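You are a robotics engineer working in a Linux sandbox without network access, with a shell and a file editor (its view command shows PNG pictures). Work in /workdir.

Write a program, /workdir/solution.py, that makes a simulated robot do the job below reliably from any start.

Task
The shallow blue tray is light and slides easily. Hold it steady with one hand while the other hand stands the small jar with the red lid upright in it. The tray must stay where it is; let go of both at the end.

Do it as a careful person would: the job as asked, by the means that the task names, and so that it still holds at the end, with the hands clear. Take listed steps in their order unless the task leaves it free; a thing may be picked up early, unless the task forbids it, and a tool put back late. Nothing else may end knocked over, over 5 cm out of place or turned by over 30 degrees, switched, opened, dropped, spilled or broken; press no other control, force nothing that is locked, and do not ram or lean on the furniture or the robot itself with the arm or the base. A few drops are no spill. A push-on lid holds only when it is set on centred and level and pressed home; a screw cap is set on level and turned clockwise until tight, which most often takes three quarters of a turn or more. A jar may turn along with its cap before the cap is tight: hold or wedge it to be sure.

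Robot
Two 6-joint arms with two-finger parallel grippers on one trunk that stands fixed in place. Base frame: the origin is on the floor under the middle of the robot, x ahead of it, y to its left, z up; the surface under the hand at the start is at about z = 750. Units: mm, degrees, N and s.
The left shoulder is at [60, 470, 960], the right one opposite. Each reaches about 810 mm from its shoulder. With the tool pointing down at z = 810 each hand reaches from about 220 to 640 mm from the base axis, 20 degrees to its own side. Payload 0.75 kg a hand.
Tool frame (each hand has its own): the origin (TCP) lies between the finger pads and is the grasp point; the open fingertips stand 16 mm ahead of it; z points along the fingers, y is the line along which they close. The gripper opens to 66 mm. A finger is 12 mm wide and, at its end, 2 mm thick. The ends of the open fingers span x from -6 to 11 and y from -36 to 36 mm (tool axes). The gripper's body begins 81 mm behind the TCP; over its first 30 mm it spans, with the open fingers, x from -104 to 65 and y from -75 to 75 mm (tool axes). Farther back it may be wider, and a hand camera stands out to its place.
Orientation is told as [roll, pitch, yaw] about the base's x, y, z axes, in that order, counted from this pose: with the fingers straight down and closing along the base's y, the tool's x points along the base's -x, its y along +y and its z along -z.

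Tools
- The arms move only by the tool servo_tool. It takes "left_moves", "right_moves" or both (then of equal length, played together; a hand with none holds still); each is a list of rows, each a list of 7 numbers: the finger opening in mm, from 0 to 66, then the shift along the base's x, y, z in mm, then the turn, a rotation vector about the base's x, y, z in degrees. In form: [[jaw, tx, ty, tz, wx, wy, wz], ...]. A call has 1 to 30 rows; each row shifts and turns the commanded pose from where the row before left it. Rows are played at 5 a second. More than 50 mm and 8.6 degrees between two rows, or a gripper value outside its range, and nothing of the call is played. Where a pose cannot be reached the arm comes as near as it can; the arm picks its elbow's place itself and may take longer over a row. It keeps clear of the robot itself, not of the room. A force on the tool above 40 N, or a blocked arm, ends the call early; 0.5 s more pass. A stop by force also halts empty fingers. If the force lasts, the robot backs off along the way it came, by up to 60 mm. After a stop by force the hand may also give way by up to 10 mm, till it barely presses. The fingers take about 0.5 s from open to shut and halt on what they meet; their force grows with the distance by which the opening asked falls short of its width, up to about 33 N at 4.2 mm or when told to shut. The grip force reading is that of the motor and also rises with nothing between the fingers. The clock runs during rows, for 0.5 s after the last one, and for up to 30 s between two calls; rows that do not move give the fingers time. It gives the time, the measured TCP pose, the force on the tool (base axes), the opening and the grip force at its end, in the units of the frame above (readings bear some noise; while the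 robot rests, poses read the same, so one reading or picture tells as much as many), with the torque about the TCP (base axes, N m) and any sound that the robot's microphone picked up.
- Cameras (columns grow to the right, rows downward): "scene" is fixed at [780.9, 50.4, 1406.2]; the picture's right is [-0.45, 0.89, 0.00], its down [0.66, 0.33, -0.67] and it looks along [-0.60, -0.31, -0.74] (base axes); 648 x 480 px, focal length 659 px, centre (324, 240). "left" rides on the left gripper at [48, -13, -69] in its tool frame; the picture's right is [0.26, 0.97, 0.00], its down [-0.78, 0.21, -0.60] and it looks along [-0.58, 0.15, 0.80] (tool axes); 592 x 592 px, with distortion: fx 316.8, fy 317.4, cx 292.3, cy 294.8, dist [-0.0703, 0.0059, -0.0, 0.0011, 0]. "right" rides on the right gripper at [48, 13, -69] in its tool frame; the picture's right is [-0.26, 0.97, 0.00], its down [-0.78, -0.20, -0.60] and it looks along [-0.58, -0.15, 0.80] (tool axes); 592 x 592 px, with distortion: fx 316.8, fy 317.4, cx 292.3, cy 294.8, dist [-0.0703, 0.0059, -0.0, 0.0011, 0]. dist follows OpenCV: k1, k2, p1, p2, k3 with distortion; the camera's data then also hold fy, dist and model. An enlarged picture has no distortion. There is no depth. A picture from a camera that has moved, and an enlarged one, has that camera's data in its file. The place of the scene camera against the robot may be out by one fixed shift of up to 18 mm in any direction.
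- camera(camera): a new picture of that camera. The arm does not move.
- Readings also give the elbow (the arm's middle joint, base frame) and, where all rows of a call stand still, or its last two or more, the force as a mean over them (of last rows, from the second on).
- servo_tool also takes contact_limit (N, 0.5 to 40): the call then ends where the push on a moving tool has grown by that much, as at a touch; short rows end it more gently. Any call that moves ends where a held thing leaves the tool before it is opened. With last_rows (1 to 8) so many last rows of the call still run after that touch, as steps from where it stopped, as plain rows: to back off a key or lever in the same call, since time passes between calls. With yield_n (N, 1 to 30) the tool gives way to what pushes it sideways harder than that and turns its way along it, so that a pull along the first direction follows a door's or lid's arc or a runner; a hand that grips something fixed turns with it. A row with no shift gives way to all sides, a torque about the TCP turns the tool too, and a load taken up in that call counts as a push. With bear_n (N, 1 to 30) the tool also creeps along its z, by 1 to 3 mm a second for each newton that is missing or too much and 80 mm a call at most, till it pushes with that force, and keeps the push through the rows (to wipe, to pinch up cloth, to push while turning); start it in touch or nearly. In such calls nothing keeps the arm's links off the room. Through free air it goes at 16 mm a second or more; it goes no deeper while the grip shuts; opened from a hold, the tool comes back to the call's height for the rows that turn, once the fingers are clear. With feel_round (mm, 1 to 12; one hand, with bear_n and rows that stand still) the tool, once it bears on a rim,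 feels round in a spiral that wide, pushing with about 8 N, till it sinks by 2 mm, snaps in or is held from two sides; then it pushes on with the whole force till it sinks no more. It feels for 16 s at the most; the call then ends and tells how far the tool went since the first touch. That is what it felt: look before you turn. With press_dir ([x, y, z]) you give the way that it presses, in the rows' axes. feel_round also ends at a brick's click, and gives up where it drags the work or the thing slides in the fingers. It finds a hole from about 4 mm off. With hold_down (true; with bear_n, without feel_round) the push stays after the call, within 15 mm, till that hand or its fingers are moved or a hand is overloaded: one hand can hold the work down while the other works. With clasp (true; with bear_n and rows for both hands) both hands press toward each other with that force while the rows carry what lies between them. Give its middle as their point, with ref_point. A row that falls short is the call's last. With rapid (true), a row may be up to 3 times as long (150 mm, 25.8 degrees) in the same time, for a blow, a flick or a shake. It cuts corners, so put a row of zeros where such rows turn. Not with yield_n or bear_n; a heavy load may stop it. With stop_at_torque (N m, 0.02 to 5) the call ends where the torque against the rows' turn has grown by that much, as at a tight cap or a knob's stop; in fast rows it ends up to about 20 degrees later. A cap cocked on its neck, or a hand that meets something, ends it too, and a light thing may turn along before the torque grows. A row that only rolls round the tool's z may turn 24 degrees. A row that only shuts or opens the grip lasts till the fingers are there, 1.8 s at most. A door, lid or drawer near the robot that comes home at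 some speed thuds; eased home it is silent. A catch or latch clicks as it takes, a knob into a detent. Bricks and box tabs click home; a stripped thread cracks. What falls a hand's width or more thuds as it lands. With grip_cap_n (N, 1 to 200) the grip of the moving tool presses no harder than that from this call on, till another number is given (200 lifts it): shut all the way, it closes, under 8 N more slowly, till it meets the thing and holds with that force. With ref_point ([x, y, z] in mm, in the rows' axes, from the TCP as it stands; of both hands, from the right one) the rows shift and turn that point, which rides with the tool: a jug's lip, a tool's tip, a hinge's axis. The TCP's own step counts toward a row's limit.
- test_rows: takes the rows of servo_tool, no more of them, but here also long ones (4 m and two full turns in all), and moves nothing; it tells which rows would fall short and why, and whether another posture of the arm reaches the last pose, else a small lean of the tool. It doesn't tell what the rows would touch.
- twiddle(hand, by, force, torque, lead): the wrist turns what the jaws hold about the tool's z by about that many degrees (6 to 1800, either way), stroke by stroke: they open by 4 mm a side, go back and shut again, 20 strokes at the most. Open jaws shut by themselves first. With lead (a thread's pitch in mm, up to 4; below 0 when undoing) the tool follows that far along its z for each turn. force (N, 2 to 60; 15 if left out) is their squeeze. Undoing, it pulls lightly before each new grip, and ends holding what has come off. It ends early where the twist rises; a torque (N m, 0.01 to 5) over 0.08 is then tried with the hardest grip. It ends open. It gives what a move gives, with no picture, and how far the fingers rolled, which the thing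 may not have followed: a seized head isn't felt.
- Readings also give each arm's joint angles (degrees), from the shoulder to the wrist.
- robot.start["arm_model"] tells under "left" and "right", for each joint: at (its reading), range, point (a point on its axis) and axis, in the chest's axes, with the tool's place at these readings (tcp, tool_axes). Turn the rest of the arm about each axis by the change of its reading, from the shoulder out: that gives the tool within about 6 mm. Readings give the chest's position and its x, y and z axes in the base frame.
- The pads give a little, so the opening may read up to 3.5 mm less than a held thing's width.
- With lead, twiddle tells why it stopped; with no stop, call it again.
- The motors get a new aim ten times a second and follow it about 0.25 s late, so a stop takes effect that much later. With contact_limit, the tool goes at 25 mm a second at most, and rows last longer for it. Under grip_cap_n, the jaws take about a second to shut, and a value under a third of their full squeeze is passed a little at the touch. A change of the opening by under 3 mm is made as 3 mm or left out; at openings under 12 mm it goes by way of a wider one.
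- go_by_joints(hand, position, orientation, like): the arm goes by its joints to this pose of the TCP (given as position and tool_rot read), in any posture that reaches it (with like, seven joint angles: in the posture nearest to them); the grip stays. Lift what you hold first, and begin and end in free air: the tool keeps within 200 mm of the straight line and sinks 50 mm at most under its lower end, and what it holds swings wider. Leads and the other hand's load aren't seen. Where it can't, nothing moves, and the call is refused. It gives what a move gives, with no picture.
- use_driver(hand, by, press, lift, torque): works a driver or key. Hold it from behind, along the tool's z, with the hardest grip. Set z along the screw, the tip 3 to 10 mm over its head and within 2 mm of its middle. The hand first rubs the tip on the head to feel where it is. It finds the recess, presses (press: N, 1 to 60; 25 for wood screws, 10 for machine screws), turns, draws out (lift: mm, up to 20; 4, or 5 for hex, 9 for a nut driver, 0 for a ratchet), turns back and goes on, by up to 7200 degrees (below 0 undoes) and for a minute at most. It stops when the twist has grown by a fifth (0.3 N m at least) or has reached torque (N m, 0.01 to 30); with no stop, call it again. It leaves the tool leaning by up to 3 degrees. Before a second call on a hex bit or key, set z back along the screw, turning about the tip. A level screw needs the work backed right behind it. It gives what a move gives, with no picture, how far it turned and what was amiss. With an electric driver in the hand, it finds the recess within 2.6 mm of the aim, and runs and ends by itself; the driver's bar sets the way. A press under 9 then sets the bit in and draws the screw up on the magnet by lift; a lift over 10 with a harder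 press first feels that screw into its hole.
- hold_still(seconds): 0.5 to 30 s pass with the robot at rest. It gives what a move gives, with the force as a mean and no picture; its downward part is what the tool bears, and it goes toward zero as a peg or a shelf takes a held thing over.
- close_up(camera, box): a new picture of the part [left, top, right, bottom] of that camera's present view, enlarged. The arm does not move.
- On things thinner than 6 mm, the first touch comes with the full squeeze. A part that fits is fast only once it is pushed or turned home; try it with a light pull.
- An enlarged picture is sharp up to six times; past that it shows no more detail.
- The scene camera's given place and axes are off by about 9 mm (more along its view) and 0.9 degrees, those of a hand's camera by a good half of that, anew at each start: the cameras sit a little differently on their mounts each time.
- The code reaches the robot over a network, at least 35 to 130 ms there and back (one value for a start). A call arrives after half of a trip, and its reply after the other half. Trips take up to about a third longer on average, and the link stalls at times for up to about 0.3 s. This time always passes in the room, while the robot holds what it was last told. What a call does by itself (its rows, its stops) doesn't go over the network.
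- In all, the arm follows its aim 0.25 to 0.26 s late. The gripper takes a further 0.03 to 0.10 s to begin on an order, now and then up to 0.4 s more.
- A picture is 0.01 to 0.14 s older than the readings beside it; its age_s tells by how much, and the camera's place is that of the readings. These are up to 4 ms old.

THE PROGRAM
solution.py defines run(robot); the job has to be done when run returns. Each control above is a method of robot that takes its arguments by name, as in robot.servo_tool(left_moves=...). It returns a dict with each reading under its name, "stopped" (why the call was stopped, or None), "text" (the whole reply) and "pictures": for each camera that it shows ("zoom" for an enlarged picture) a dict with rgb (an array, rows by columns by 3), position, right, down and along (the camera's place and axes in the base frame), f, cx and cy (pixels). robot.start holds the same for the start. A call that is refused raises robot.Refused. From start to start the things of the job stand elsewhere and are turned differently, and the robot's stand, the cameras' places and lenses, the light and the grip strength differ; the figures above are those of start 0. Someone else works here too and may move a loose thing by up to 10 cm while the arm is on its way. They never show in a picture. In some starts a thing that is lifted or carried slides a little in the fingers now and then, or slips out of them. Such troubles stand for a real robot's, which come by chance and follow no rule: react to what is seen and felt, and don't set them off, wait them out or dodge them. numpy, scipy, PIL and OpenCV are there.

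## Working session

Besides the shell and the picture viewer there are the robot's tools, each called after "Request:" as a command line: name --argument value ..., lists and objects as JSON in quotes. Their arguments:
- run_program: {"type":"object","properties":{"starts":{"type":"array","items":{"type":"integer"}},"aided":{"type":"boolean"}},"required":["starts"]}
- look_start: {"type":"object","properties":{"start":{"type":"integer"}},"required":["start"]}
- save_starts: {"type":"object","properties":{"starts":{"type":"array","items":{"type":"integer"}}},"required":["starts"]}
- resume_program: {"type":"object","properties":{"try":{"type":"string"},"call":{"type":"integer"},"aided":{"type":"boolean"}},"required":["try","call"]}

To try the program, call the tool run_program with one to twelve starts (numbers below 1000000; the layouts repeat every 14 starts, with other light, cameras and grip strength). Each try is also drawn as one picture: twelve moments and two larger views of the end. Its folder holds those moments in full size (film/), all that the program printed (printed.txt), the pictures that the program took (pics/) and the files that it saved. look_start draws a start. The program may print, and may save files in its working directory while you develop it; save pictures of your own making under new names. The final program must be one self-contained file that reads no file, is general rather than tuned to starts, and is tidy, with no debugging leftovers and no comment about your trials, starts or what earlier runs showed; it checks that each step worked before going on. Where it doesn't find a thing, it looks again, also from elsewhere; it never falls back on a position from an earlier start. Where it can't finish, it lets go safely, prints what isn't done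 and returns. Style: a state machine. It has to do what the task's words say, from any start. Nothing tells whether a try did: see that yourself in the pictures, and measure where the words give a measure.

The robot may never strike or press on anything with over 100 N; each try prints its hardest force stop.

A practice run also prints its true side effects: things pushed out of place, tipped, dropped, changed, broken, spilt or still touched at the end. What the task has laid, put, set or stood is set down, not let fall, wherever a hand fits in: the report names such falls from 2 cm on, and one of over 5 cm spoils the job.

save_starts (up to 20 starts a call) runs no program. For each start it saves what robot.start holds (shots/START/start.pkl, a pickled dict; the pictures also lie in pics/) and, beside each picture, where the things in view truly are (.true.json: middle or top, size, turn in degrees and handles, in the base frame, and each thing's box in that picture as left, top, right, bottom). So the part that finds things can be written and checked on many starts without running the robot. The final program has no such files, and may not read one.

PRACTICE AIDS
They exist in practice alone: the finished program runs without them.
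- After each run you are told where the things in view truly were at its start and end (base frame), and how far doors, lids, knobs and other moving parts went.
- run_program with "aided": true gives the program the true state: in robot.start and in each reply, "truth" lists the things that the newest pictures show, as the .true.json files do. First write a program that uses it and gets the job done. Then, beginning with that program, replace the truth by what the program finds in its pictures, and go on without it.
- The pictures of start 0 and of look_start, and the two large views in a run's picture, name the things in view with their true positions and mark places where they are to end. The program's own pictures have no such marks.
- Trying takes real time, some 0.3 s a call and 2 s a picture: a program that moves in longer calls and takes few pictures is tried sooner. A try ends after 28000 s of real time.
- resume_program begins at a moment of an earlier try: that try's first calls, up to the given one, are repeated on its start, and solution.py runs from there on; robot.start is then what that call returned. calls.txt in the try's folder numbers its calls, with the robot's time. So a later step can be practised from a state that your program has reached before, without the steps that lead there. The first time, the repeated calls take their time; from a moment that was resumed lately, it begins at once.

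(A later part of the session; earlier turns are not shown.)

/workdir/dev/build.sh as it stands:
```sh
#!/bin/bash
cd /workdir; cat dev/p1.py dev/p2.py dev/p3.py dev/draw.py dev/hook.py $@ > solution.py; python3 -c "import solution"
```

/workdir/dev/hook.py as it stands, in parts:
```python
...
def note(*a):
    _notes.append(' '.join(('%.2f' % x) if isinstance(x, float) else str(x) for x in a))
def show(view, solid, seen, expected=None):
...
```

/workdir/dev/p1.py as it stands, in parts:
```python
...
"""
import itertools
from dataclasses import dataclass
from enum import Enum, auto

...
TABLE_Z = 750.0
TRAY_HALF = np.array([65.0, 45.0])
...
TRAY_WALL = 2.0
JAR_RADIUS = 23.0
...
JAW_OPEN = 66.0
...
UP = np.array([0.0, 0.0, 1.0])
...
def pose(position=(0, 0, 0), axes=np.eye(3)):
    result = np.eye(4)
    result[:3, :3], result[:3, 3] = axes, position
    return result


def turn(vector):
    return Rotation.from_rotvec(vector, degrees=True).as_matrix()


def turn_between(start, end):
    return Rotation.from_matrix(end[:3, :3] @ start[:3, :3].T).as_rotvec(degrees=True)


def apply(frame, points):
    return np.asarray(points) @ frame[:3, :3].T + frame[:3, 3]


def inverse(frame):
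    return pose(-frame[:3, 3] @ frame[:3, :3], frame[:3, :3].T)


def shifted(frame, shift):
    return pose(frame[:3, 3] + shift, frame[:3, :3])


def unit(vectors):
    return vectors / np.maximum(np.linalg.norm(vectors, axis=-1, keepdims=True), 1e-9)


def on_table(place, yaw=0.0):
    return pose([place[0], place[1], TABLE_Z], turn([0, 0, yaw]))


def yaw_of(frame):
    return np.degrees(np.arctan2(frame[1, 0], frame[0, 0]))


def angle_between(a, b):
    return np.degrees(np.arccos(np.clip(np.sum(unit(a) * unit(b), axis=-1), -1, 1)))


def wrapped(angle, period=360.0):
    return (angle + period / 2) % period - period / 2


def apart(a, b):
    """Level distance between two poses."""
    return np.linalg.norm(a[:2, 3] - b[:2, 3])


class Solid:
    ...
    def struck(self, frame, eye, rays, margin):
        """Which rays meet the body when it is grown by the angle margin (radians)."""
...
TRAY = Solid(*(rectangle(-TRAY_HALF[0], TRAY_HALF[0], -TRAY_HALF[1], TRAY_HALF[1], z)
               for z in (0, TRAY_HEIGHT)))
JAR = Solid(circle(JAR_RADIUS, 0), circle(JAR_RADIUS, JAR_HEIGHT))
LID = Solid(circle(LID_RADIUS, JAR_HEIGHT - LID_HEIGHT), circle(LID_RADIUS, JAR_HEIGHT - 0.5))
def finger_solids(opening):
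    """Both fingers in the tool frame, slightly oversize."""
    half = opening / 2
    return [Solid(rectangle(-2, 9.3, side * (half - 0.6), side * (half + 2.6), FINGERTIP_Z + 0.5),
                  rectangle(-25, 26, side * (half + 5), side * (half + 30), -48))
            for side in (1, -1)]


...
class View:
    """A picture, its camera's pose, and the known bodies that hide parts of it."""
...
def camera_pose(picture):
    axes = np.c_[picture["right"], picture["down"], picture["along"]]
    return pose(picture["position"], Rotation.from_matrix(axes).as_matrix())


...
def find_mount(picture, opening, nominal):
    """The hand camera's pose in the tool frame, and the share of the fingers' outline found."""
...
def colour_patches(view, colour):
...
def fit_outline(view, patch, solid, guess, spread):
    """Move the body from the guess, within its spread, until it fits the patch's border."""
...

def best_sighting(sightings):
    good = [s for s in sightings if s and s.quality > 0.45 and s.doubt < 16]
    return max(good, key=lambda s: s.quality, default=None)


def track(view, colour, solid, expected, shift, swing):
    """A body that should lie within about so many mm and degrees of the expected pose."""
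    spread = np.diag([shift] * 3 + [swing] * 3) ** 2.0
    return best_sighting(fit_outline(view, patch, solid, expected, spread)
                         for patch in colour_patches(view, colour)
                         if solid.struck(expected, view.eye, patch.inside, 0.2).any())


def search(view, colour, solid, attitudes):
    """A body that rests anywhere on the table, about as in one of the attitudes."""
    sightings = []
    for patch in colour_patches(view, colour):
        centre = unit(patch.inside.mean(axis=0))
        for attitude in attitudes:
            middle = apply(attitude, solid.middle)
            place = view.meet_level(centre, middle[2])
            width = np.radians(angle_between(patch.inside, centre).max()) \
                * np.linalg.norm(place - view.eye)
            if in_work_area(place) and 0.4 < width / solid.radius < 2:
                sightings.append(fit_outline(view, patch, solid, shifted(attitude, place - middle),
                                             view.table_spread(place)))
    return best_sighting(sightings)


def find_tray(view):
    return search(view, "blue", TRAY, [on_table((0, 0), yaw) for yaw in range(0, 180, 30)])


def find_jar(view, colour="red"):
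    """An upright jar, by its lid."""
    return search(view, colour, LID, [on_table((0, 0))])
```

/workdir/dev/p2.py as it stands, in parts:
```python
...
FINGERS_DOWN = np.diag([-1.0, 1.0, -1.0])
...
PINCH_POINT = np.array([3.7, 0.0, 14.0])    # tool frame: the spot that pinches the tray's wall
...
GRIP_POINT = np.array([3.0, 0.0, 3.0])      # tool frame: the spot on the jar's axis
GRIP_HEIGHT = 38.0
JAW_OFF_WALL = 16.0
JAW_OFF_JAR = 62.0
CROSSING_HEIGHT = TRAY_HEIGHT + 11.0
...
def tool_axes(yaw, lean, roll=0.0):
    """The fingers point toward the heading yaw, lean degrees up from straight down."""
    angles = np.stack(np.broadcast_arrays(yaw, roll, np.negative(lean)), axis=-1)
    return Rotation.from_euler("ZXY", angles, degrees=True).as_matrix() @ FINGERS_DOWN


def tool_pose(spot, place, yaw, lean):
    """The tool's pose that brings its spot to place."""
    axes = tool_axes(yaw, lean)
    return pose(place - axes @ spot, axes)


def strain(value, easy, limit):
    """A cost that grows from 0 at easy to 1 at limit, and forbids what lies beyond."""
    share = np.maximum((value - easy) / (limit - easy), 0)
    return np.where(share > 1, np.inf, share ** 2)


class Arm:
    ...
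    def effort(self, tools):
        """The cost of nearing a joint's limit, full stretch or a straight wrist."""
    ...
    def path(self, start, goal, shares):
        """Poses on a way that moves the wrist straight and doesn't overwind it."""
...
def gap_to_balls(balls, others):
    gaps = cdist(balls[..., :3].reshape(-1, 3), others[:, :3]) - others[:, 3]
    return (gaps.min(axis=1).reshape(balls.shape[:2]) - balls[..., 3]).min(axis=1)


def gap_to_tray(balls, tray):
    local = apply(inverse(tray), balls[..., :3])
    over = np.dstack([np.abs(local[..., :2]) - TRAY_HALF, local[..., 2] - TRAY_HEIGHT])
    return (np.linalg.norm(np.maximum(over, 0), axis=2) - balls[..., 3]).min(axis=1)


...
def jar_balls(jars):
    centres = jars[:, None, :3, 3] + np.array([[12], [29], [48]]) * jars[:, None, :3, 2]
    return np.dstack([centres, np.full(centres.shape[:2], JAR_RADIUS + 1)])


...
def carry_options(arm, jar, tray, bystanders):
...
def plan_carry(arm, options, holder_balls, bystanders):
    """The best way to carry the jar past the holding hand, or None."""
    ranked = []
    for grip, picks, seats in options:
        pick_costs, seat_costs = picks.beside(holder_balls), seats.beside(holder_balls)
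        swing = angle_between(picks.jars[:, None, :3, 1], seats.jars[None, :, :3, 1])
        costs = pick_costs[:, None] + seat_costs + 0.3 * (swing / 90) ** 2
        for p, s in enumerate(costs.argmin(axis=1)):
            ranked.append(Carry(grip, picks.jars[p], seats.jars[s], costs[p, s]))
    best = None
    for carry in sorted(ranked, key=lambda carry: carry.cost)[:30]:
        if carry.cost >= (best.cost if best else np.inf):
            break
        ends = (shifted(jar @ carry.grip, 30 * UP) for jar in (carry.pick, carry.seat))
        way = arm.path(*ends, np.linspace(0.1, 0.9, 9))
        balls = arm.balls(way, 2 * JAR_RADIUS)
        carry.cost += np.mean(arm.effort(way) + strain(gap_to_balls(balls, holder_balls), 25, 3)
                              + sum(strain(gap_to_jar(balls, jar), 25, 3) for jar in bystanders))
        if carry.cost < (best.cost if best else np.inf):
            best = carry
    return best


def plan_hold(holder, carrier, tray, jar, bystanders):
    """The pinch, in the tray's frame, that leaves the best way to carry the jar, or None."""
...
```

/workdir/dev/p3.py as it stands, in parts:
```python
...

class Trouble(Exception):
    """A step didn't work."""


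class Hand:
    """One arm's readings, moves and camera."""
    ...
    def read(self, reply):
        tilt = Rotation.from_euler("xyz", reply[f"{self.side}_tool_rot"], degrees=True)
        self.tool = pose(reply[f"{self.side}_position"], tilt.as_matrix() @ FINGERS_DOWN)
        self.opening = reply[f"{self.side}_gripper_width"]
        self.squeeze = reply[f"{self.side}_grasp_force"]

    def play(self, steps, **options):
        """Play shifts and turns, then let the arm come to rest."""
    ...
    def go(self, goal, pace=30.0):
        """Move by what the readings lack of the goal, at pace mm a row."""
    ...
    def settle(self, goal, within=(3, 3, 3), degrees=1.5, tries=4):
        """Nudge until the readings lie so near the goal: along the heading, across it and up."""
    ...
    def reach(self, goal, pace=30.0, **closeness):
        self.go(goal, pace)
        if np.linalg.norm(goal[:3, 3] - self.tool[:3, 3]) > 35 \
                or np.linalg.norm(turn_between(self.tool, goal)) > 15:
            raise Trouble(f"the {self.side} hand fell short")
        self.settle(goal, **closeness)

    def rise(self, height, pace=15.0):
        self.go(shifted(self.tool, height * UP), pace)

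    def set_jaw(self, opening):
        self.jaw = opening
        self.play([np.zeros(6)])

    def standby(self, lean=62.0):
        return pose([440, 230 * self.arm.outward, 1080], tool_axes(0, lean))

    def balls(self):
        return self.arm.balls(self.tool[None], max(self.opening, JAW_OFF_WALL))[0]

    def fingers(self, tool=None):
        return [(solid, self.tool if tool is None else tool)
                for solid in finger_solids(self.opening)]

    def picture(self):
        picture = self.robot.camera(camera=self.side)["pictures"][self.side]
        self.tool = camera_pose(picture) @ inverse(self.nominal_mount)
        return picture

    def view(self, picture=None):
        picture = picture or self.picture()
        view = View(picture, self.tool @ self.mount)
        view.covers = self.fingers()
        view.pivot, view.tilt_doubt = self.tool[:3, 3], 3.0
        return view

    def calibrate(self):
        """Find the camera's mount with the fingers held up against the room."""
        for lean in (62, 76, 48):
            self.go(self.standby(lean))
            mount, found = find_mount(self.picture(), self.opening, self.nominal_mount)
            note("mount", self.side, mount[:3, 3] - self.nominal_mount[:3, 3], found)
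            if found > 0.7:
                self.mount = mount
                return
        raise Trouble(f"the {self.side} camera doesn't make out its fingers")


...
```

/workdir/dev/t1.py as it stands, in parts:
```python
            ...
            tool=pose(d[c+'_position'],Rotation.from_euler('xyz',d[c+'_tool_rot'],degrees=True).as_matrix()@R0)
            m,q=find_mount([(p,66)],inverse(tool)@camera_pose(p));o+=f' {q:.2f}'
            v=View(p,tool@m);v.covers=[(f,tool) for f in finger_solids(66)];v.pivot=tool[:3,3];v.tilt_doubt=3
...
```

```bash
cd /workdir; sed -i 's/find_mount(\[(p,66)\],/find_mount(p,66,/' dev/t1.py; python3 dev/t1.py $(seq 0 19)
```

```text
0 scene      | -13.5 -16.2 -25.5 y  0.1 t 0.2 q0.97 d2.3 |  -7.7 -10.9 -15.5 y  0.0 t 0.4 q1.00 d6.0 |  -8.1 -10.2 -17.7 y  0.0 t 0.5 q1.00 d7.2 0.1s
0 left  0.98 |  20.5  18.1   8.3 y  4.4 t 2.2 q0.98 d3.2 |                                          |                                          0.5s
0 right 0.34 |                                          | -26.9 -14.2 -13.4 y  0.0 t 2.2 q1.00 d1.8 | -21.6 -13.5  -8.7 y  0.0 t 1.3 q1.00 d1.4 0.4s
1 scene      | -20.8  -3.8 -22.4 y  0.5 t 1.1 q0.99 d2.8 | -17.2  -7.0 -11.6 y  0.0 t 0.3 q1.00 d5.2 |                                          0.1s
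1 left  0.45 |  -9.2   5.7   2.5 y -3.9 t 0.3 q0.98 d1.6 |                                          | 217.3 382.4 -17.0 y  0.0 t 3.0 q0.52 d6.3 0.3s
1 right 0.95 |   2.5  -9.9 -12.0 y  0.3 t 0.5 q0.99 d2.7 |   3.4 -12.5  -1.6 y  0.0 t 0.4 q1.00 d2.5 |   4.0 -14.5   1.1 y  0.0 t 0.5 q0.99 d3.5 0.5s
2 scene      |  -9.0  13.4   8.7 y  0.0 t 0.4 q0.97 d2.3 | -10.0  11.9   5.8 y  0.0 t 0.1 q1.00 d5.5 | -10.5  10.4   4.4 y  0.0 t 0.1 q1.00 d6.6 0.1s
2 left  0.58 |   4.6  -6.1   3.5 y  4.7 t 2.1 q0.95 d15.4 |                                          |                                          0.3s
2 right 0.94 |  -4.9  -3.2  -4.5 y  1.3 t 1.1 q0.99 d4.4 |  -0.4  -0.6  -3.7 y  0.0 t 0.8 q1.00 d4.9 |   6.7  -2.9  -6.5 y  0.0 t 1.4 q1.00 d5.4 0.4s
3 scene      |  -0.7 -14.7   0.8 y -0.8 t 0.5 q0.98 d2.1 |  -1.0 -15.4   4.1 y  0.0 t 0.2 q1.00 d6.9 |  -3.5 -21.6   0.2 y  0.0 t 0.1 q1.00 d8.9 0.1s
3 left  0.92 |  -5.4   3.4  -0.7 y -1.5 t 1.2 q0.98 d1.4 |  -6.9   0.1  -8.5 y  0.0 t 1.2 q0.97 d6.1 |                                          0.4s
3 right 0.98 |                                          |  11.1   0.3   3.6 y  0.0 t 1.4 q1.00 d2.3 |  13.2  -0.0   5.6 y  0.0 t 1.1 q1.00 d2.6 0.4s
4 scene      |  11.9   0.2 -11.8 y -0.4 t 0.3 q0.83 d2.3 |  12.0  -0.7  -9.9 y  0.0 t 0.2 q0.99 d4.7 |  16.1  -3.2  -3.1 y  0.0 t 0.1 q1.00 d8.5 0.1s
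4 left  0.97 |  -7.8  -0.2   3.5 y -0.0 t 1.5 q0.99 d1.4 |                                          |                                          0.3s
4 right 0.81 |  -8.6 -11.7  -5.9 y  2.5 t 1.8 q0.94 d1.3 |  -4.2  -8.5  -4.2 y  0.0 t 1.4 q1.00 d2.9 |   2.9  -8.6  -0.7 y  0.0 t 0.3 q1.00 d2.7 0.4s
5 scene      |  33.1  -5.3 -17.9 y  0.1 t 0.2 q0.93 d4.8 |  36.2   0.5  -9.5 y  0.0 t 0.3 q1.00 d9.1 |  37.3   1.8  -9.0 y  0.0 t 0.3 q1.00 d12.3 0.1s
5 left  0.58 |  -1.6   8.7  -0.1 y -1.3 t 0.7 q0.91 d1.3 |                                          |                                          0.4s
5 right 0.98 |  -4.6  -2.2   5.0 y -1.3 t 1.5 q0.99 d4.4 |  -6.6  -1.8  -2.2 y  0.0 t 0.5 q1.00 d2.0 |  -7.8  -2.7  -4.7 y  0.0 t 1.3 q1.00 d2.7 0.5s
6 scene      |   4.3   2.1   6.9 y  0.4 t 0.3 q0.99 d2.3 |   6.8   2.7   5.7 y  0.0 t 0.1 q1.00 d6.4 |   9.1   2.2   2.7 y  0.0 t 0.0 q1.00 d6.0 0.1s
6 left  0.89 |  14.3   5.5  -5.9 y -0.8 t 2.5 q0.78 d2.0 |   9.9   6.7  -3.7 y  0.0 t 1.3 q1.00 d3.1 | 189.1 439.3 -11.3 y  0.0 t 2.3 q0.47 d7.2 0.3s
6 right 0.81 |  -6.1  10.5   9.8 y -2.0 t 1.8 q1.00 d2.2 |  -9.1   9.5   1.9 y  0.0 t 0.8 q1.00 d2.2 | -12.8   7.8  -4.3 y  0.0 t 0.2 q1.00 d2.3 0.5s
7 scene      |  -3.2   8.5  -6.6 y -0.5 t 0.1 q0.96 d4.3 |  -6.3   7.5 -12.6 y  0.0 t 0.4 q1.00 d6.8 |  -7.3   7.7 -14.8 y  0.0 t 0.4 q1.00 d8.4 0.1s
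7 left  0.52 |  26.4  -8.3  25.2 y -2.9 t 3.2 q0.82 d2.0 |                                          | 233.9 434.3 -15.1 y  0.0 t 2.0 q0.47 d12.6 0.3s
7 right 0.29 |  -7.2 -23.3 -10.0 y  0.1 t 1.8 q0.99 d9.8 |  -7.1 -15.6 -17.0 y  0.0 t 2.8 q1.00 d2.5 |  -8.1 -14.8 -11.3 y  0.0 t 0.9 q1.00 d2.1 0.5s
8 scene      |  -6.7   0.9 -16.8 y -0.3 t 0.7 q1.00 d2.6 |  -7.2  12.4  -8.2 y  0.0 t 0.3 q1.00 d10.5 |  -7.3  13.5 -10.0 y  0.0 t 0.3 q1.00 d14.0 0.1s
8 left  0.89 |   6.4   0.9   5.5 y  0.1 t 2.3 q0.99 d3.3 |                                          |                                          0.3s
8 right 0.85 |  -3.6 -10.2  -7.2 y -1.2 t 1.1 q0.98 d5.7 |  -5.4  -8.7  -4.4 y  0.0 t 0.8 q1.00 d2.3 |  -6.5 -10.3  -3.7 y  0.0 t 0.5 q1.00 d2.9 0.4s
9 scene      | -17.9  17.1 -15.3 y  1.3 t 0.4 q0.96 d2.9 | -10.3  11.1  -7.3 y  0.0 t 0.2 q1.00 d5.8 | -12.0  11.7 -16.4 y  0.0 t 0.3 q0.98 d5.4 0.1s
9 left  0.39 |  11.0  -9.8  -8.3 y  0.6 t 0.4 q0.99 d1.5 |                                          |                                          0.4s
9 right 0.92 |  -7.8  10.7   7.3 y  0.8 t 1.2 q0.99 d2.4 |  -3.6   9.7   1.8 y  0.0 t 0.4 q1.00 d2.8 |  -1.7   8.6  -4.2 y  0.0 t 0.9 q1.00 d2.8 0.4s
10 scene      |  -3.4 -23.6 -17.6 y  0.5 t 0.3 q0.99 d2.3 |   0.4 -19.1 -15.8 y  0.0 t 0.5 q1.00 d8.5 |   1.8 -18.5 -17.4 y  0.0 t 0.6 q1.00 d11.0 0.1s
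10 left  0.89 |   9.3 -15.9  12.1 y  5.0 t 2.6 q0.99 d2.3 |                                          |                                          0.4s
10 right 0.84 |  26.0  -9.6   5.1 y -4.5 t 1.0 q0.99 d3.7 |   8.6 -12.6   3.9 y  0.0 t 0.6 q1.00 d4.6 |   0.3 -14.1   1.2 y  0.0 t 0.5 q1.00 d5.4 0.4s
11 scene      |  10.6  -8.2  -2.2 y -0.1 t 0.2 q0.95 d4.3 |   7.7  -6.9  -5.9 y  0.0 t 0.1 q1.00 d5.3 |                                          0.1s
11 left  0.79 | -17.5   0.5  -2.7 y  2.2 t 2.1 q0.98 d1.3 |                                          |                                          0.4s
11 right 0.90 | 404.0 -543.3 -51.2 y-53.1 t 6.9 q0.52 d10.0 |   2.9  11.7   2.0 y  0.0 t 0.8 q1.00 d2.6 |   3.3  10.5  -4.1 y  0.0 t 1.1 q0.99 d3.4 0.4s
12 scene      |  -6.8  10.5 -17.6 y -0.7 t 0.5 q0.95 d2.0 |   0.9  11.9  -2.3 y  0.0 t 0.0 q1.00 d4.6 |  -3.6  10.1  -8.6 y  0.0 t 0.2 q1.00 d5.1 0.1s
12 left  0.53 |   0.8 -18.6  10.3 y  3.6 t 3.0 q0.99 d1.2 |                                          |                                          0.4s
12 right 0.98 |                                          |                                          |   4.0  -1.0  -0.8 y  0.0 t 0.3 q1.00 d2.7 0.4s
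13 scene      |  10.4  -6.7   0.5 y  1.0 t 0.0 q0.97 d4.3 |   7.8 -10.2  -7.0 y  0.0 t 0.3 q0.95 d12.1 |  10.2  -7.7  -5.4 y  0.0 t 0.2 q0.93 d13.8 0.1s
13 left  0.90 | -17.9 -10.7   0.0 y -0.9 t 2.7 q0.86 d1.1 | -18.9 -11.0   3.0 y  0.0 t 0.8 q1.00 d5.4 |                                          0.3s
13 right 0.90 |  -6.1  -3.3  -2.5 y -2.6 t 1.3 q0.99 d2.5 | -11.8  -4.8  -6.2 y  0.0 t 2.4 q1.00 d2.4 | -15.3  -6.3 -11.9 y  0.0 t 2.7 q1.00 d3.4 0.4s
14 scene      |  13.3  -6.1  -5.4 y -0.7 t 0.1 q0.99 d2.6 |  13.6  -5.8  -9.1 y  0.0 t 0.2 q1.00 d7.2 |  16.1  -5.7 -14.2 y  0.0 t 0.4 q0.98 d6.7 0.1s
14 left  0.97 |  19.2  13.9   1.8 y  4.5 t 2.7 q0.98 d1.1 |                                          |                                          0.3s
14 right 0.69 | -38.4 -29.0   3.5 y-87.5 t 0.9 q0.99 d15.1 |  -4.9  -5.6  -4.3 y  0.0 t 0.8 q1.00 d1.6 |   0.8  -6.0  -1.2 y  0.0 t 0.2 q1.00 d1.6 0.4s
15 scene      |   4.2  10.4  -4.9 y -0.8 t 0.2 q0.98 d3.1 |   2.3   8.6  -4.5 y  0.0 t 0.2 q1.00 d9.5 |   2.8   5.7  -7.4 y  0.0 t 0.3 q1.00 d11.2 0.2s
15 left  0.44 |  -5.7   5.5  -2.2 y -3.9 t 0.3 q0.95 d1.1 |                                          |                                          0.5s
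15 right 0.95 | -27.8 -19.2   6.6 y 89.5 t 1.6 q0.83 d15.5 |   2.2  -9.3   1.3 y  0.0 t 1.1 q1.00 d1.1 |   2.5 -10.5   1.4 y  0.0 t 0.5 q0.91 d1.9 0.5s
16 scene      |   2.3  -7.1 -15.9 y -0.5 t 0.3 q0.86 d2.1 |   2.1  -9.0  -4.9 y  0.0 t 0.1 q1.00 d5.3 |   1.2  -8.2  -3.9 y  0.0 t 0.0 q1.00 d8.8 0.1s
16 left  0.68 |   4.6  -5.1   5.5 y  5.0 t 2.3 q0.97 d3.5 |                                          |                                          0.3s
16 right 0.92 |  -4.3  -4.2  -3.0 y  1.3 t 1.1 q0.99 d3.0 |   0.6  -1.1  -3.0 y  0.0 t 0.5 q1.00 d5.1 |   6.3  -2.9  -4.0 y  0.0 t 0.8 q1.00 d5.4 0.4s
17 scene      | -13.7   0.0 -17.2 y -1.9 t 0.8 q0.97 d3.6 | -15.0   1.3 -20.6 y  0.0 t 0.6 q1.00 d6.8 | -23.3  -2.2 -14.4 y  0.0 t 0.2 q0.98 d10.1 0.1s
17 left  0.77 |  -7.0   3.6   0.7 y -1.3 t 1.6 q0.99 d1.7 |  -8.8   1.9  -5.5 y  0.0 t 1.0 q1.00 d4.9 |                                          0.4s
17 right 0.90 |                                          |   9.8   1.9   2.6 y  0.0 t 1.0 q1.00 d3.1 |  12.5   0.8   3.8 y  0.0 t 0.9 q0.99 d2.8 0.5s
18 scene      | -15.3  15.9 -17.4 y -0.3 t 0.2 q0.80 d3.0 | -12.1  10.3  -9.2 y  0.0 t 0.2 q1.00 d6.1 | -14.5  14.3 -13.5 y  0.0 t 0.3 q1.00 d5.0 0.1s
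18 left  0.98 |  -8.1   0.4   2.0 y -0.3 t 1.7 q0.85 d1.1 |                                          |                                          0.4s
18 right 0.90 | -15.3 -12.7  -9.8 y  2.1 t 1.4 q0.83 d2.2 | -10.9 -10.2  -8.6 y  0.0 t 1.5 q1.00 d3.4 |  -4.6  -9.1  -7.0 y  0.0 t 0.9 q1.00 d2.9 0.5s
19 scene      | -14.0 -21.0  -8.0 y -1.4 t 0.4 q0.97 d4.3 | -18.7 -25.5  -7.9 y  0.0 t 0.3 q1.00 d11.7 | -20.3 -25.9  -6.2 y  0.0 t 0.2 q0.87 d13.3 0.2s
19 left  0.55 |  -1.0   6.7   2.7 y -1.6 t 0.7 q0.88 d1.5 |  -4.9   5.6  -9.6 y  0.0 t 1.5 q0.97 d4.4 |                                          0.4s
19 right 0.92 |  -8.3  -1.5   6.2 y -0.8 t 1.6 q0.99 d3.4 |  -8.1  -1.0  -2.6 y  0.0 t 0.5 q1.00 d2.6 |  -8.6  -1.9  -5.6 y  0.0 t 1.2 q1.00 d3.2 0.4s
```

```bash
cd /workdir; python3 - <<'EOF'
s=open('dev/p1.py').read()
s=s.replace('''def best_sighting(sightings):
    good = [s for s in sightings if s and s.quality > 0.45 and s.doubt < 16]
    return max(good, key=lambda s: s.quality, default=None)


def track(view, colour, solid, expected, shift, swing):
    """A body that should lie within about so many mm and degrees of the expected pose."""
    spread = np.diag([shift] * 3 + [swing] * 3) ** 2.0
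    return best_sighting(fit_outline(view, patch, solid, expected, spread)
                         for patch in colour_patches(view, colour)
                         if solid.struck(expected, view.eye, patch.inside, 0.2).any())
''','''def best_sighting(sightings, least_quality, most_doubt=np.inf):
    good = [s for s in sightings if s and s.quality > least_quality and s.doubt < most_doubt]
    return max(good, key=lambda s: s.quality, default=None)


def track(view, colour, solid, expected, errors):
    """A body whose pose is known to within errors: along, then about the base's axes."""
    spread = np.diag(errors) ** 2.0
    return best_sighting([fit_outline(view, patch, solid, expected, spread)
                          for patch in colour_patches(view, colour)
                          if solid.struck(expected, view.eye, patch.inside, 0.2).any()], 0.45)
''')
s=s.replace("def search(view, colour, solid, attitudes):","def search(view, colour, solid, attitudes, most_doubt):")
s=s.replace("""    return best_sighting(sightings)


def find_tray""","""    return best_sighting(sightings, 0.62, most_doubt)


def find_tray""")
s=s.replace("for yaw in range(0, 180, 30)])","for yaw in range(0, 180, 30)], 10)").replace("LID, [on_table((0, 0))])","LID, [on_table((0, 0))], 16)")
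s=s.replace('''def apart(a, b):''','''def aligning(a, b):
    """The least turn that takes direction a to direction b."""
    return turn(unit(np.cross(a, b)) * angle_between(a, b))


def apart(a, b):''')
open('dev/p1.py','w').write(s)

s=open('dev/p2.py').read()
s=s.replace('''        balls = arm.balls(way, 2 * JAR_RADIUS)
''','''        balls = np.hstack([arm.balls(way, 2 * JAR_RADIUS), jar_balls(way @ inverse(carry.grip))])
''')
s=s.replace("strain(gap_to_balls(balls, holder_balls), 25, 3)","strain(gap_to_balls(balls, holder_balls), 25, 2)")
s+='''

def plan_look(arm, mount, target, other_balls):
    """A tool pose, well above the table, from which the camera sees target, or None."""
    tools = []
    for yaw, lean, distance in itertools.product(range(-120, 121, 20), (-35, -20, -5, 10),
                                                 (280, 340, 400)):
        tools.append(tool_pose(apply(mount, distance * UP), np.r_[target[:2], TABLE_Z], yaw, lean))
    tools = np.array(tools)
    balls = arm.balls(tools, JAW_OPEN)
    costs = (arm.effort(tools) + strain(gap_to_balls(balls, other_balls), 90, 25)
             + strain(tools[:, 2, 3] - TABLE_Z, 190, 140)
             + np.linalg.norm(tools[:, :2, 3] - target[:2], axis=1) / 500
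             + angle_between(tools[:, :3, 1], FINGERS_DOWN[1]) / 500)
    return tools[costs.argmin()] if np.isfinite(costs.min()) else None
'''
open('dev/p2.py','w').write(s)

s=open('dev/p3.py').read()
a=s.index('    def rise(self, height')
s=s[:a]+'''    def rise(self, height, pace=15.0):
        self.go(shifted(self.tool, height * UP), pace)

    def set_jaw(self, opening):
        if opening != self.jaw:
            self.jaw = opening
            self.play([np.zeros(6)])

    def holds(self, width):
        return self.jaw == 0 and max(width - 6, 0.3) < self.opening < width + 3

    def withdraw(self, opening):
        """Let go, and rise above the things on the table."""
        self.set_jaw(max(self.jaw, opening))
        if self.tool[2, 3] < TABLE_Z + HOVER_HEIGHT - 20:
            self.rise(TABLE_Z + HOVER_HEIGHT - self.tool[2, 3])
        self.set_jaw(JAW_OPEN)

    def standby(self, lean=62.0):
        return pose([440, 230 * self.arm.outward, 1080], tool_axes(0, lean))

    def balls(self):
        return self.arm.balls(self.tool[None], self.opening)[0]

    def fingers(self, tool):
        return [(solid, tool) for solid in finger_solids(self.opening)]

    def picture(self):
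        picture = self.robot.camera(camera=self.side)["pictures"][self.side]
        self.tool = camera_pose(picture) @ inverse(self.nominal_mount)
        return picture

    def view(self, picture=None):
        picture = picture or self.picture()
        tool = camera_pose(picture) @ inverse(self.nominal_mount)
        view = View(picture, tool @ self.mount)
        view.covers = self.fingers(tool)
        view.pivot, view.tilt_doubt = tool[:3, 3], 3.0
        return view

    def calibrate(self):
        """Find the camera's mount with the fingers held up against the room."""
        for lean in (62, 76, 48):
            self.go(self.standby(lean))
            mount, found = find_mount(self.picture(), self.opening, self.nominal_mount)
            note("mount", self.side, mount[:3, 3] - self.nominal_mount[:3, 3], found)
            if found > 0.7:
                self.mount = mount
                return
        raise Trouble(f"the {self.side} camera doesn't make out its fingers")


def levelled(view, frame):
    """Where a thing seen by a tilted camera stands on the table."""
    upright = pose(view.pivot, aligning(frame[:3, 2], UP)) @ shifted(frame, -view.pivot)
    return on_table(upright[:3, 3], yaw_of(upright))


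def agreed_place(views, finder):
    """The weighted mean of the places at which the views show a thing, or None."""
    seen = [(view, sighting) for view in views if (sighting := finder(view))]
    if not seen:
        return None
    frames = [levelled(view, sighting.frame) for view, sighting in seen]
    weights = np.array([sighting.quality ** 4 / (64 + sighting.doubt ** 2) for _, sighting in seen])
    best = frames[weights.argmax()]
    weights *= [apart(frame, best) < 50 for frame in frames]
    place = np.average([frame[:3, 3] for frame in frames], axis=0, weights=weights)
    turns = [wrapped(yaw_of(frame) - yaw_of(best), 180) for frame in frames]
    return on_table(place, yaw_of(best) + np.average(turns, weights=weights))


def stands_in(jar, tray):
    return np.all(np.abs((inverse(tray) @ jar)[:2, 3]) < TRAY_HALF)


# ---------------------------------------------------------------- the job

class State(Enum):
    PREPARE = auto()
    FIND_TRAY = auto()
    REACH_TRAY = auto()
    HOLD_TRAY = auto()
    FIND_JAR = auto()
    REACH_JAR = auto()
    GRASP_JAR = auto()
    LIFT_JAR = auto()
    CARRY_JAR = auto()
    STAND_JAR = auto()
    PUT_JAR_BACK = auto()
    RELEASE_TRAY = auto()
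    CHECK = auto()
    GIVE_UP = auto()
    END = auto()


AFTER_TROUBLE = {
    State.PREPARE: State.PREPARE,
    State.REACH_TRAY: State.FIND_TRAY,
    State.HOLD_TRAY: State.FIND_TRAY,
    State.REACH_JAR: State.FIND_JAR,
    State.GRASP_JAR: State.FIND_JAR,
    State.LIFT_JAR: State.PUT_JAR_BACK,
    State.CARRY_JAR: State.PUT_JAR_BACK,
    State.STAND_JAR: State.PUT_JAR_BACK,
    State.PUT_JAR_BACK: State.PUT_JAR_BACK,
    State.GIVE_UP: State.END,
}
MOST_VISITS = 8


class Job:
    """The state machine.  Each state's method checks its step and names the next state."""

    def __init__(self, robot):
        self.robot = robot
        self.holder, self.carrier = Hand(robot, "left"), Hand(robot, "right")
        self.tray = self.jar = None     # where they were last seen to stand
        self.bystanders = []            # other jars
        self.aim = None                 # the thing in work, as the working hand sees it
        self.pinch = None               # the holder's pose in the tray's frame
        self.carry = None               # the plan for the jar
        self.grip = None                # the carrier's pose in the jar's frame

    def run(self):
        state, visits = State.PREPARE, Counter()
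        while state is not State.END:
            visits[state] += 1
            if visits[state] > MOST_VISITS:
                state = State.GIVE_UP
            note("STATE", state.name)
            try:
                state = getattr(self, state.name.lower())()
            except (Trouble, self.robot.Refused) as trouble:
                print(f"{state.name}: {trouble}")
                state = AFTER_TROUBLE.get(state, State.GIVE_UP)

    def next_state(self):
        if self.tray is None:
            return State.FIND_TRAY
        if self.jar is None:
            return State.FIND_JAR
        if stands_in(self.jar, self.tray):
            return State.RELEASE_TRAY
        return State.REACH_JAR if self.holder.holds(TRAY_WALL) else State.REACH_TRAY

    # Looking.

    def scene_view(self):
        return View(self.robot.camera(camera="scene")["pictures"]["scene"])

    def views_around(self, hands, last_seen):
        """Views from where the first hand is, then from more and more other places."""
        yield hands[0].view()
        targets = [*([] if last_seen is None else [last_seen[:2, 3]]), *SEARCH_SPOTS]
        for target, hand in itertools.product(targets, hands):
            other = self.holder if hand is self.carrier else self.carrier
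            lookout = plan_look(hand.arm, hand.mount, target, other.balls())
            if lookout is not None:
                hand.go(lookout)
                yield hand.view()
                yield self.scene_view()

    def look_for(self, name, finder, hands, last_seen):
        for view in self.views_around([hand for hand in hands if hand.jaw > 0], last_seen):
            place = agreed_place([view], finder)
            show(view, TRAY if name == "tray" else LID, finder(view))
            if place is not None:
                self.note_bystanders([view])
                return place
        raise Trouble(f"the {name} is nowhere in sight")

    def note_bystanders(self, views):
        other = agreed_place(views, lambda view: find_jar(view, "blue"))
        if other is not None:
            self.bystanders = [other]

    def see_tray(self, expected):
        """The tray under the holder, where it was a moment ago."""
        view = self.holder.view()
        seen = track(view, "blue", TRAY, expected, (4, 4, 3, 1.5, 1.5, 2))
        show(view, TRAY, seen, expected)
        if seen is None:
            raise Trouble("the tray isn't seen where it was")
        self.tray = levelled(view, seen.frame)
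        return seen.frame

    def see_jar(self, expected):
        """The jar under the carrier, where it was a moment ago."""
        view = self.carrier.view()
        seen = track(view, "red", LID, expected, (5, 5, 4, 2.5, 2.5, 0.1))
        show(view, LID, seen, expected)
        if seen is None:
            raise Trouble("the jar isn't seen where it was")
        return shifted(expected, apply(seen.frame, LID.middle) - apply(expected, LID.middle))

    def see_load(self):
        """Check that the jar is still in the fingers and measure how it sits there."""
        hand = self.carrier
        if not hand.holds(2 * JAR_RADIUS):
            raise Trouble("the jar has slipped out")
        view = hand.view()
        seen = track(view, "red", LID, self.load(), (8, 8, 10, 6, 6, 0.1))
        show(view, LID, seen, self.load())
        if seen is None:
            raise Trouble("the jar isn't seen where it was gripped")
        self.grip = inverse(seen.frame) @ hand.tool
        note("grip", apply(self.grip, GRIP_POINT), "foot", seen.frame[:3, 3], hand.opening, hand.squeeze)
        view.covers.append((JAR, seen.frame))
        return view

    def see_held_tray(self, view, expected):
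        """The tray as the carrier sees it past the jar; if hidden, it is where it is held."""
        view.covers += self.holder.fingers(expected @ self.pinch)
        seen = track(view, "blue", TRAY, expected, (8, 8, 5, 2.5, 2.5, 4))
        show(view, TRAY, seen, expected)
        return seen.frame if seen else expected

    def load(self):
        return self.carrier.tool @ inverse(self.grip)

    # The states.

    def prepare(self):
        hands = (self.holder, self.carrier)
        for hand in hands:
            hand.calibrate()
        views = [self.scene_view()]
        views += [hand.view(self.robot.start["pictures"][hand.side]) for hand in hands]
        self.tray, self.jar = agreed_place(views, find_tray), agreed_place(views, find_jar)
        self.note_bystanders(views)
        return self.next_state()

    def find_tray(self):
        self.holder.withdraw(JAW_OFF_WALL)
        self.tray = self.look_for("tray", find_tray, (self.holder, self.carrier), self.tray)
        return self.next_state()

    def reach_tray(self):
        hand = self.holder
        hand.withdraw(JAW_OFF_WALL)
        self.pinch = plan_hold(hand.arm, self.carrier.arm, self.tray, self.jar, self.bystanders)
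        if self.pinch is None:
            raise Trouble("no hold on the tray leaves room for the jar")
        hand.go(shifted(self.tray @ self.pinch, 95 * UP))
        view = hand.view()
        seen = find_tray(view) or track(view, "blue", TRAY, self.tray, (12, 12, 6, 3, 3, 4))
        show(view, TRAY, seen, self.tray)
        if seen is None:
            raise Trouble("the tray isn't seen where it was")
        half_turns = round((yaw_of(seen.frame) - yaw_of(self.tray)) / 180)
        self.aim = seen.frame @ pose(axes=turn(180 * half_turns * UP))
        planned, self.tray = self.tray, levelled(view, self.aim)
        if apart(self.tray, planned) > 20 or np.linalg.norm(turn_between(planned, self.tray)) > 10:
            return State.REACH_TRAY
        return State.HOLD_TRAY

    def hold_tray(self):
        hand = self.holder
        hand.reach(self.aim @ shifted(self.pinch, 40 * UP), 20, within=(5, 5, 6))
        tray = self.see_tray(self.aim)
        hand.reach(tray @ self.pinch, 10, within=(3, 1.5, 3))
        for _ in range(5):
            tray = self.see_tray(tray)
            goal = tray @ self.pinch
            miss = apply(goal, PINCH_POINT) - apply(hand.tool, PINCH_POINT)
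            skew = angle_between(goal[:3, 1], hand.tool[:3, 1])
            note("pinch miss", miss @ goal[:3, 1], miss[2], skew)
            if abs(miss @ goal[:3, 1]) < 1.2 and abs(miss[2]) < 5 and skew < 1.5:
                break
            hand.settle(goal, (4, 0.7, 3), 1.0, tries=5)
        hand.set_jaw(0)
        note("held", hand.opening, hand.squeeze)
        if not hand.holds(TRAY_WALL):
            raise Trouble("the fingers didn't catch the tray's wall")
        self.pinch = inverse(tray) @ hand.tool
        return State.REACH_JAR

    def find_jar(self):
        self.carrier.withdraw(JAW_OFF_JAR)
        self.jar = self.look_for("upright jar", find_jar, (self.carrier, self.holder), self.jar)
        return self.next_state()

    def reach_jar(self):
        hand = self.carrier
        options = carry_options(hand.arm, self.jar, self.tray, self.bystanders)
        self.carry = plan_carry(hand.arm, options, self.holder.balls(), self.bystanders)
        if self.carry is None:
            hand.go(hand.standby())
            return State.REACH_TRAY
        note("carry", self.carry.cost, angle_between(self.carry.grip[:3, 2], -UP), yaw_of(self.carry.pick), yaw_of(self.carry.seat), (inverse(self.tray) @ self.carry.seat)[:2, 3])
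        hand.go(shifted(self.carry.pick @ self.carry.grip, 95 * UP))
        view = hand.view()
        seen = find_jar(view)
        show(view, LID, seen, self.jar)
        if seen is None:
            raise Trouble("the jar isn't seen where it was")
        self.note_bystanders([view])
        self.aim = pose(apply(seen.frame, LID.middle) - LID.middle, self.carry.pick[:3, :3])
        planned, self.jar = self.jar, on_table(self.aim[:3, 3])
        return State.REACH_JAR if apart(self.jar, planned) > 25 else State.GRASP_JAR

    def grasp_jar(self):
        hand, grip = self.carrier, self.carry.grip
        hand.reach(shifted(self.aim @ grip, 52 * UP), 20, within=(6, 6, 6))
        jar = self.see_jar(self.aim)
        hand.settle(shifted(jar @ grip, 50 * UP), (4, 2.5, 8))
        hand.reach(jar @ grip, 12)
        for _ in range(4):
            jar = self.see_jar(jar)
            miss = ((jar @ grip)[:3, 3] - hand.tool[:3, 3]) @ jar[:3, :3]
            note("grip miss", miss)
            if np.all(np.abs(miss) < (2.5, 3, 4)):
                break
            hand.settle(jar @ grip, (1.5, 2, 3))
        hand.set_jaw(0)
        self.aim, self.grip = jar, inverse(jar) @ hand.tool
        self.see_load()
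        return State.LIFT_JAR

    def check_grip(self):
        """See that the jar sits firmly, and bring its foot to the height that clears the wall."""
        self.see_load()
        slide = np.linalg.norm(apply(self.grip, GRIP_POINT) - GRIP_HEIGHT * UP)
        if slide > 10 or angle_between(self.load()[:3, 2], UP) > 12:
            raise Trouble("the jar has slid in the fingers")
        lack = self.aim[2, 3] + CROSSING_HEIGHT - self.load()[2, 3]
        self.carrier.settle(shifted(self.carrier.tool, lack * UP), (10, 10, 3), 4)

    def lift_jar(self):
        self.carrier.rise(CROSSING_HEIGHT + 4, 12)
        self.check_grip()
        return State.CARRY_JAR

    def carry_jar(self):
        hand = self.carrier
        lift = (self.load()[2, 3] - self.carry.seat[2, 3]) * UP
        way = hand.arm.path(hand.tool, shifted(self.carry.seat, lift) @ self.grip,
                            np.linspace(0, 1, 30))
        near_wall = way[np.argmax(gap_to_tray(
            jar_balls(np.array([shifted(tool, -lift) for tool in way]) @ inverse(self.grip)),
            self.tray) < 25)]
        if apart(near_wall, hand.tool) > 30:
            hand.go(near_wall, 20)
            self.check_grip()
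        hand.go(shifted(self.carry.seat, lift) @ self.grip, 20)
        return State.STAND_JAR

    def stand_jar(self):
        hand, tray = self.carrier, self.tray
        seat = inverse(tray) @ self.carry.seat
        for _ in range(3):
            tray = self.see_held_tray(self.see_load(), tray)
            miss = (inverse(tray) @ self.load())[:3, 3] - seat[:3, 3]
            note("seat miss", miss)
            if np.all(np.abs(miss[:2]) < 4):
                break
            hand.settle(tray @ shifted(seat, (CROSSING_HEIGHT - TRAY_WALL) * UP) @ self.grip,
                        (2.5, 2.5, 5), 2.5)
        hand.reach(tray @ shifted(seat, 12 * UP) @ self.grip, 8, within=(4, 4, 6), degrees=3)
        tray = self.see_held_tray(self.see_load(), tray)
        self.lower_onto(tray @ seat)
        self.see_held_tray(self.see_load(), tray)
        return State.FIND_JAR

    def lower_onto(self, spot):
        """Lower the jar in small steps until it sinks no farther."""
        hand = self.carrier
        heights = [(inverse(spot) @ self.load())[2, 3]]
        for _ in range(14):
            hand.rise(-np.clip(heights[-1] / 2, 3, 15), 5)
            heights.append((inverse(spot) @ self.load())[2, 3])
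            note("down", heights[-1])
            if heights[-1] < -4 or (heights[-1] < 6 and len(heights) > 2
                                    and heights[-3] - heights[-1] < 2.5):
                self.jar = on_table(self.load()[:3, 3])
                return
        raise Trouble("the jar doesn't come down")

    def put_jar_back(self):
        hand = self.carrier
        if hand.holds(2 * JAR_RADIUS):
            self.lower_onto(self.aim)
        return State.FIND_JAR

    def release_tray(self):
        self.carrier.go(self.carrier.standby())
        self.holder.withdraw(JAW_OFF_WALL)
        return State.CHECK

    def check(self):
        view = self.holder.view()
        show(view, LID, find_jar(view))
        print("The jar stands in the tray.")
        return State.END

    def give_up(self):
        print("Not done.")
        return State.END


def run(robot):
    Job(robot).run()
'''
s=s.replace('''class Trouble(Exception):''','''HOVER_HEIGHT = 135.0
SEARCH_SPOTS = np.array([[430, 0], [430, -220], [430, 220], [330, -100], [530, -100], [430, -400]])


class Trouble(Exception):''')
open('dev/p3.py','w').write(s)
s=open('dev/p1.py').read()
s=s.replace("import itertools\n","import itertools\nfrom collections import Counter\n")
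open('dev/p1.py','w').write(s)
EOF
dev/build.sh; python3 dev/t3.py
```

```text
0 hold [28. 44.] yaw  77 lean-20 d545 b 55 s 20 r114 | pick yaw 130 lean 30 d513 b 72 s 30 r123 blue 34 | seat [-22.   0.] yaw 117 lean 30 d530 b 61 s 34 r 97 gap 35 c0.3 2.2s
1 hold [28. 44.] yaw  51 lean-20 d341 b 41 s 31 r 59 | pick yaw 130 lean 38 d445 b 56 s 48 r121 blue 29 | seat [-22.  -0.] yaw  91 lean 38 d563 b 36 s 28 r 45 gap 45 c0.5 1.1s
2 hold [64.  8.] yaw  97 lean-30 d574 b 54 s 28 r116 | pick yaw  50 lean 30 d544 b 36 s 14 r 25 blue 36 | seat [-11.   0.] yaw  47 lean 30 d556 b 37 s  3 r  5 gap 36 c0.1 0.9s
3 hold [-64.  -8.] yaw-107 lean 20 d504 b 54 s 24 r 87 | pick yaw  -0 lean 45 d455 b 41 s 68 r112 blue 35 | seat [22.  0.] yaw  43 lean 45 d561 b 28 s 39 r 53 gap 32 c0.6 1.2s
4 hold [64. -8.] yaw  89 lean-30 d564 b 44 s 23 r135 | pick yaw 130 lean 30 d465 b 65 s 32 r126 blue 34 | seat [-11.   0.] yaw 129 lean 30 d500 b 65 s 33 r114 gap 35 c0.2 1.0s
5 hold [-28.  44.] yaw  70 lean-10 d453 b 49 s 13 r 95 | pick yaw  -0 lean 45 d427 b 42 s 71 r119 blue 35 | seat [22.  0.] yaw  40 lean 45 d569 b 33 s 40 r 57 gap 47 c0.8 0.8s
6 hold [ 28. -44.] yaw 180 lean-20 d478 b 47 s 25 r 98 | pick yaw 130 lean 30 d459 b 59 s 36 r118 blue 34 | seat [-22.   0.] yaw 130 lean 30 d549 b 67 s 33 r 99 gap 36 c0.2 5.2s
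7 hold [-64.  -8.] yaw -53 lean 20 d520 b 41 s  6 r 16 | pick yaw 130 lean 38 d503 b 70 s 40 r122 blue 29 | seat [22.  0.] yaw  97 lean 38 d530 b 45 s 45 r 82 gap 30 c0.7 1.6s
8 hold [-64.  -8.] yaw -36 lean 38 d550 b 26 s 13 r 19 | pick yaw-120 lean-25 d406 b 27 s 35 r113 blue 36 | seat [22.  0.] yaw -96 lean-25 d537 b 49 s 25 r117 gap 40 c0.6 0.4s
9 hold [-64.  -8.] yaw -60 lean 20 d455 b 35 s 20 r 50 | pick yaw  -0 lean 50 d526 b 51 s 63 r106 blue 35 | seat [22.  0.] yaw  60 lean 50 d584 b 21 s  2 r  2 gap 47 c2.8 0.3s
10 hold [-28.  44.] yaw 103 lean-20 d503 b 42 s 18 r130 | pick yaw  70 lean 30 d425 b 30 s 45 r 82 blue 33 | seat [22.  0.] yaw  63 lean 30 d524 b 31 s 12 r 21 gap 38 c0.2 2.0s
11 hold [64. -8.] yaw  46 lean-10 d391 b 46 s 14 r 67 | pick yaw -20 lean 50 d445 b 55 s 67 r127 blue 54 | seat [-22.   5.] yaw  66 lean 50 d586 b 22 s 14 r 17 gap 29 c3.5 0.3s
12 hold [64. -8.] yaw  26 lean-10 d435 b 54 s 10 r 49 | pick yaw  20 lean 50 d559 b 36 s 58 r 81 blue 22 | seat [-22.   5.] yaw  56 lean 50 d578 b 19 s 11 r 13 gap 33 c2.9 0.3s
13 hold [-64.  -8.] yaw -59 lean 20 d493 b 37 s 12 r 30 | pick yaw 130 lean 38 d530 b 71 s 40 r115 blue 29 | seat [22.  0.] yaw  91 lean 38 d545 b 40 s 40 r 68 gap 30 c0.7 1.6s
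```

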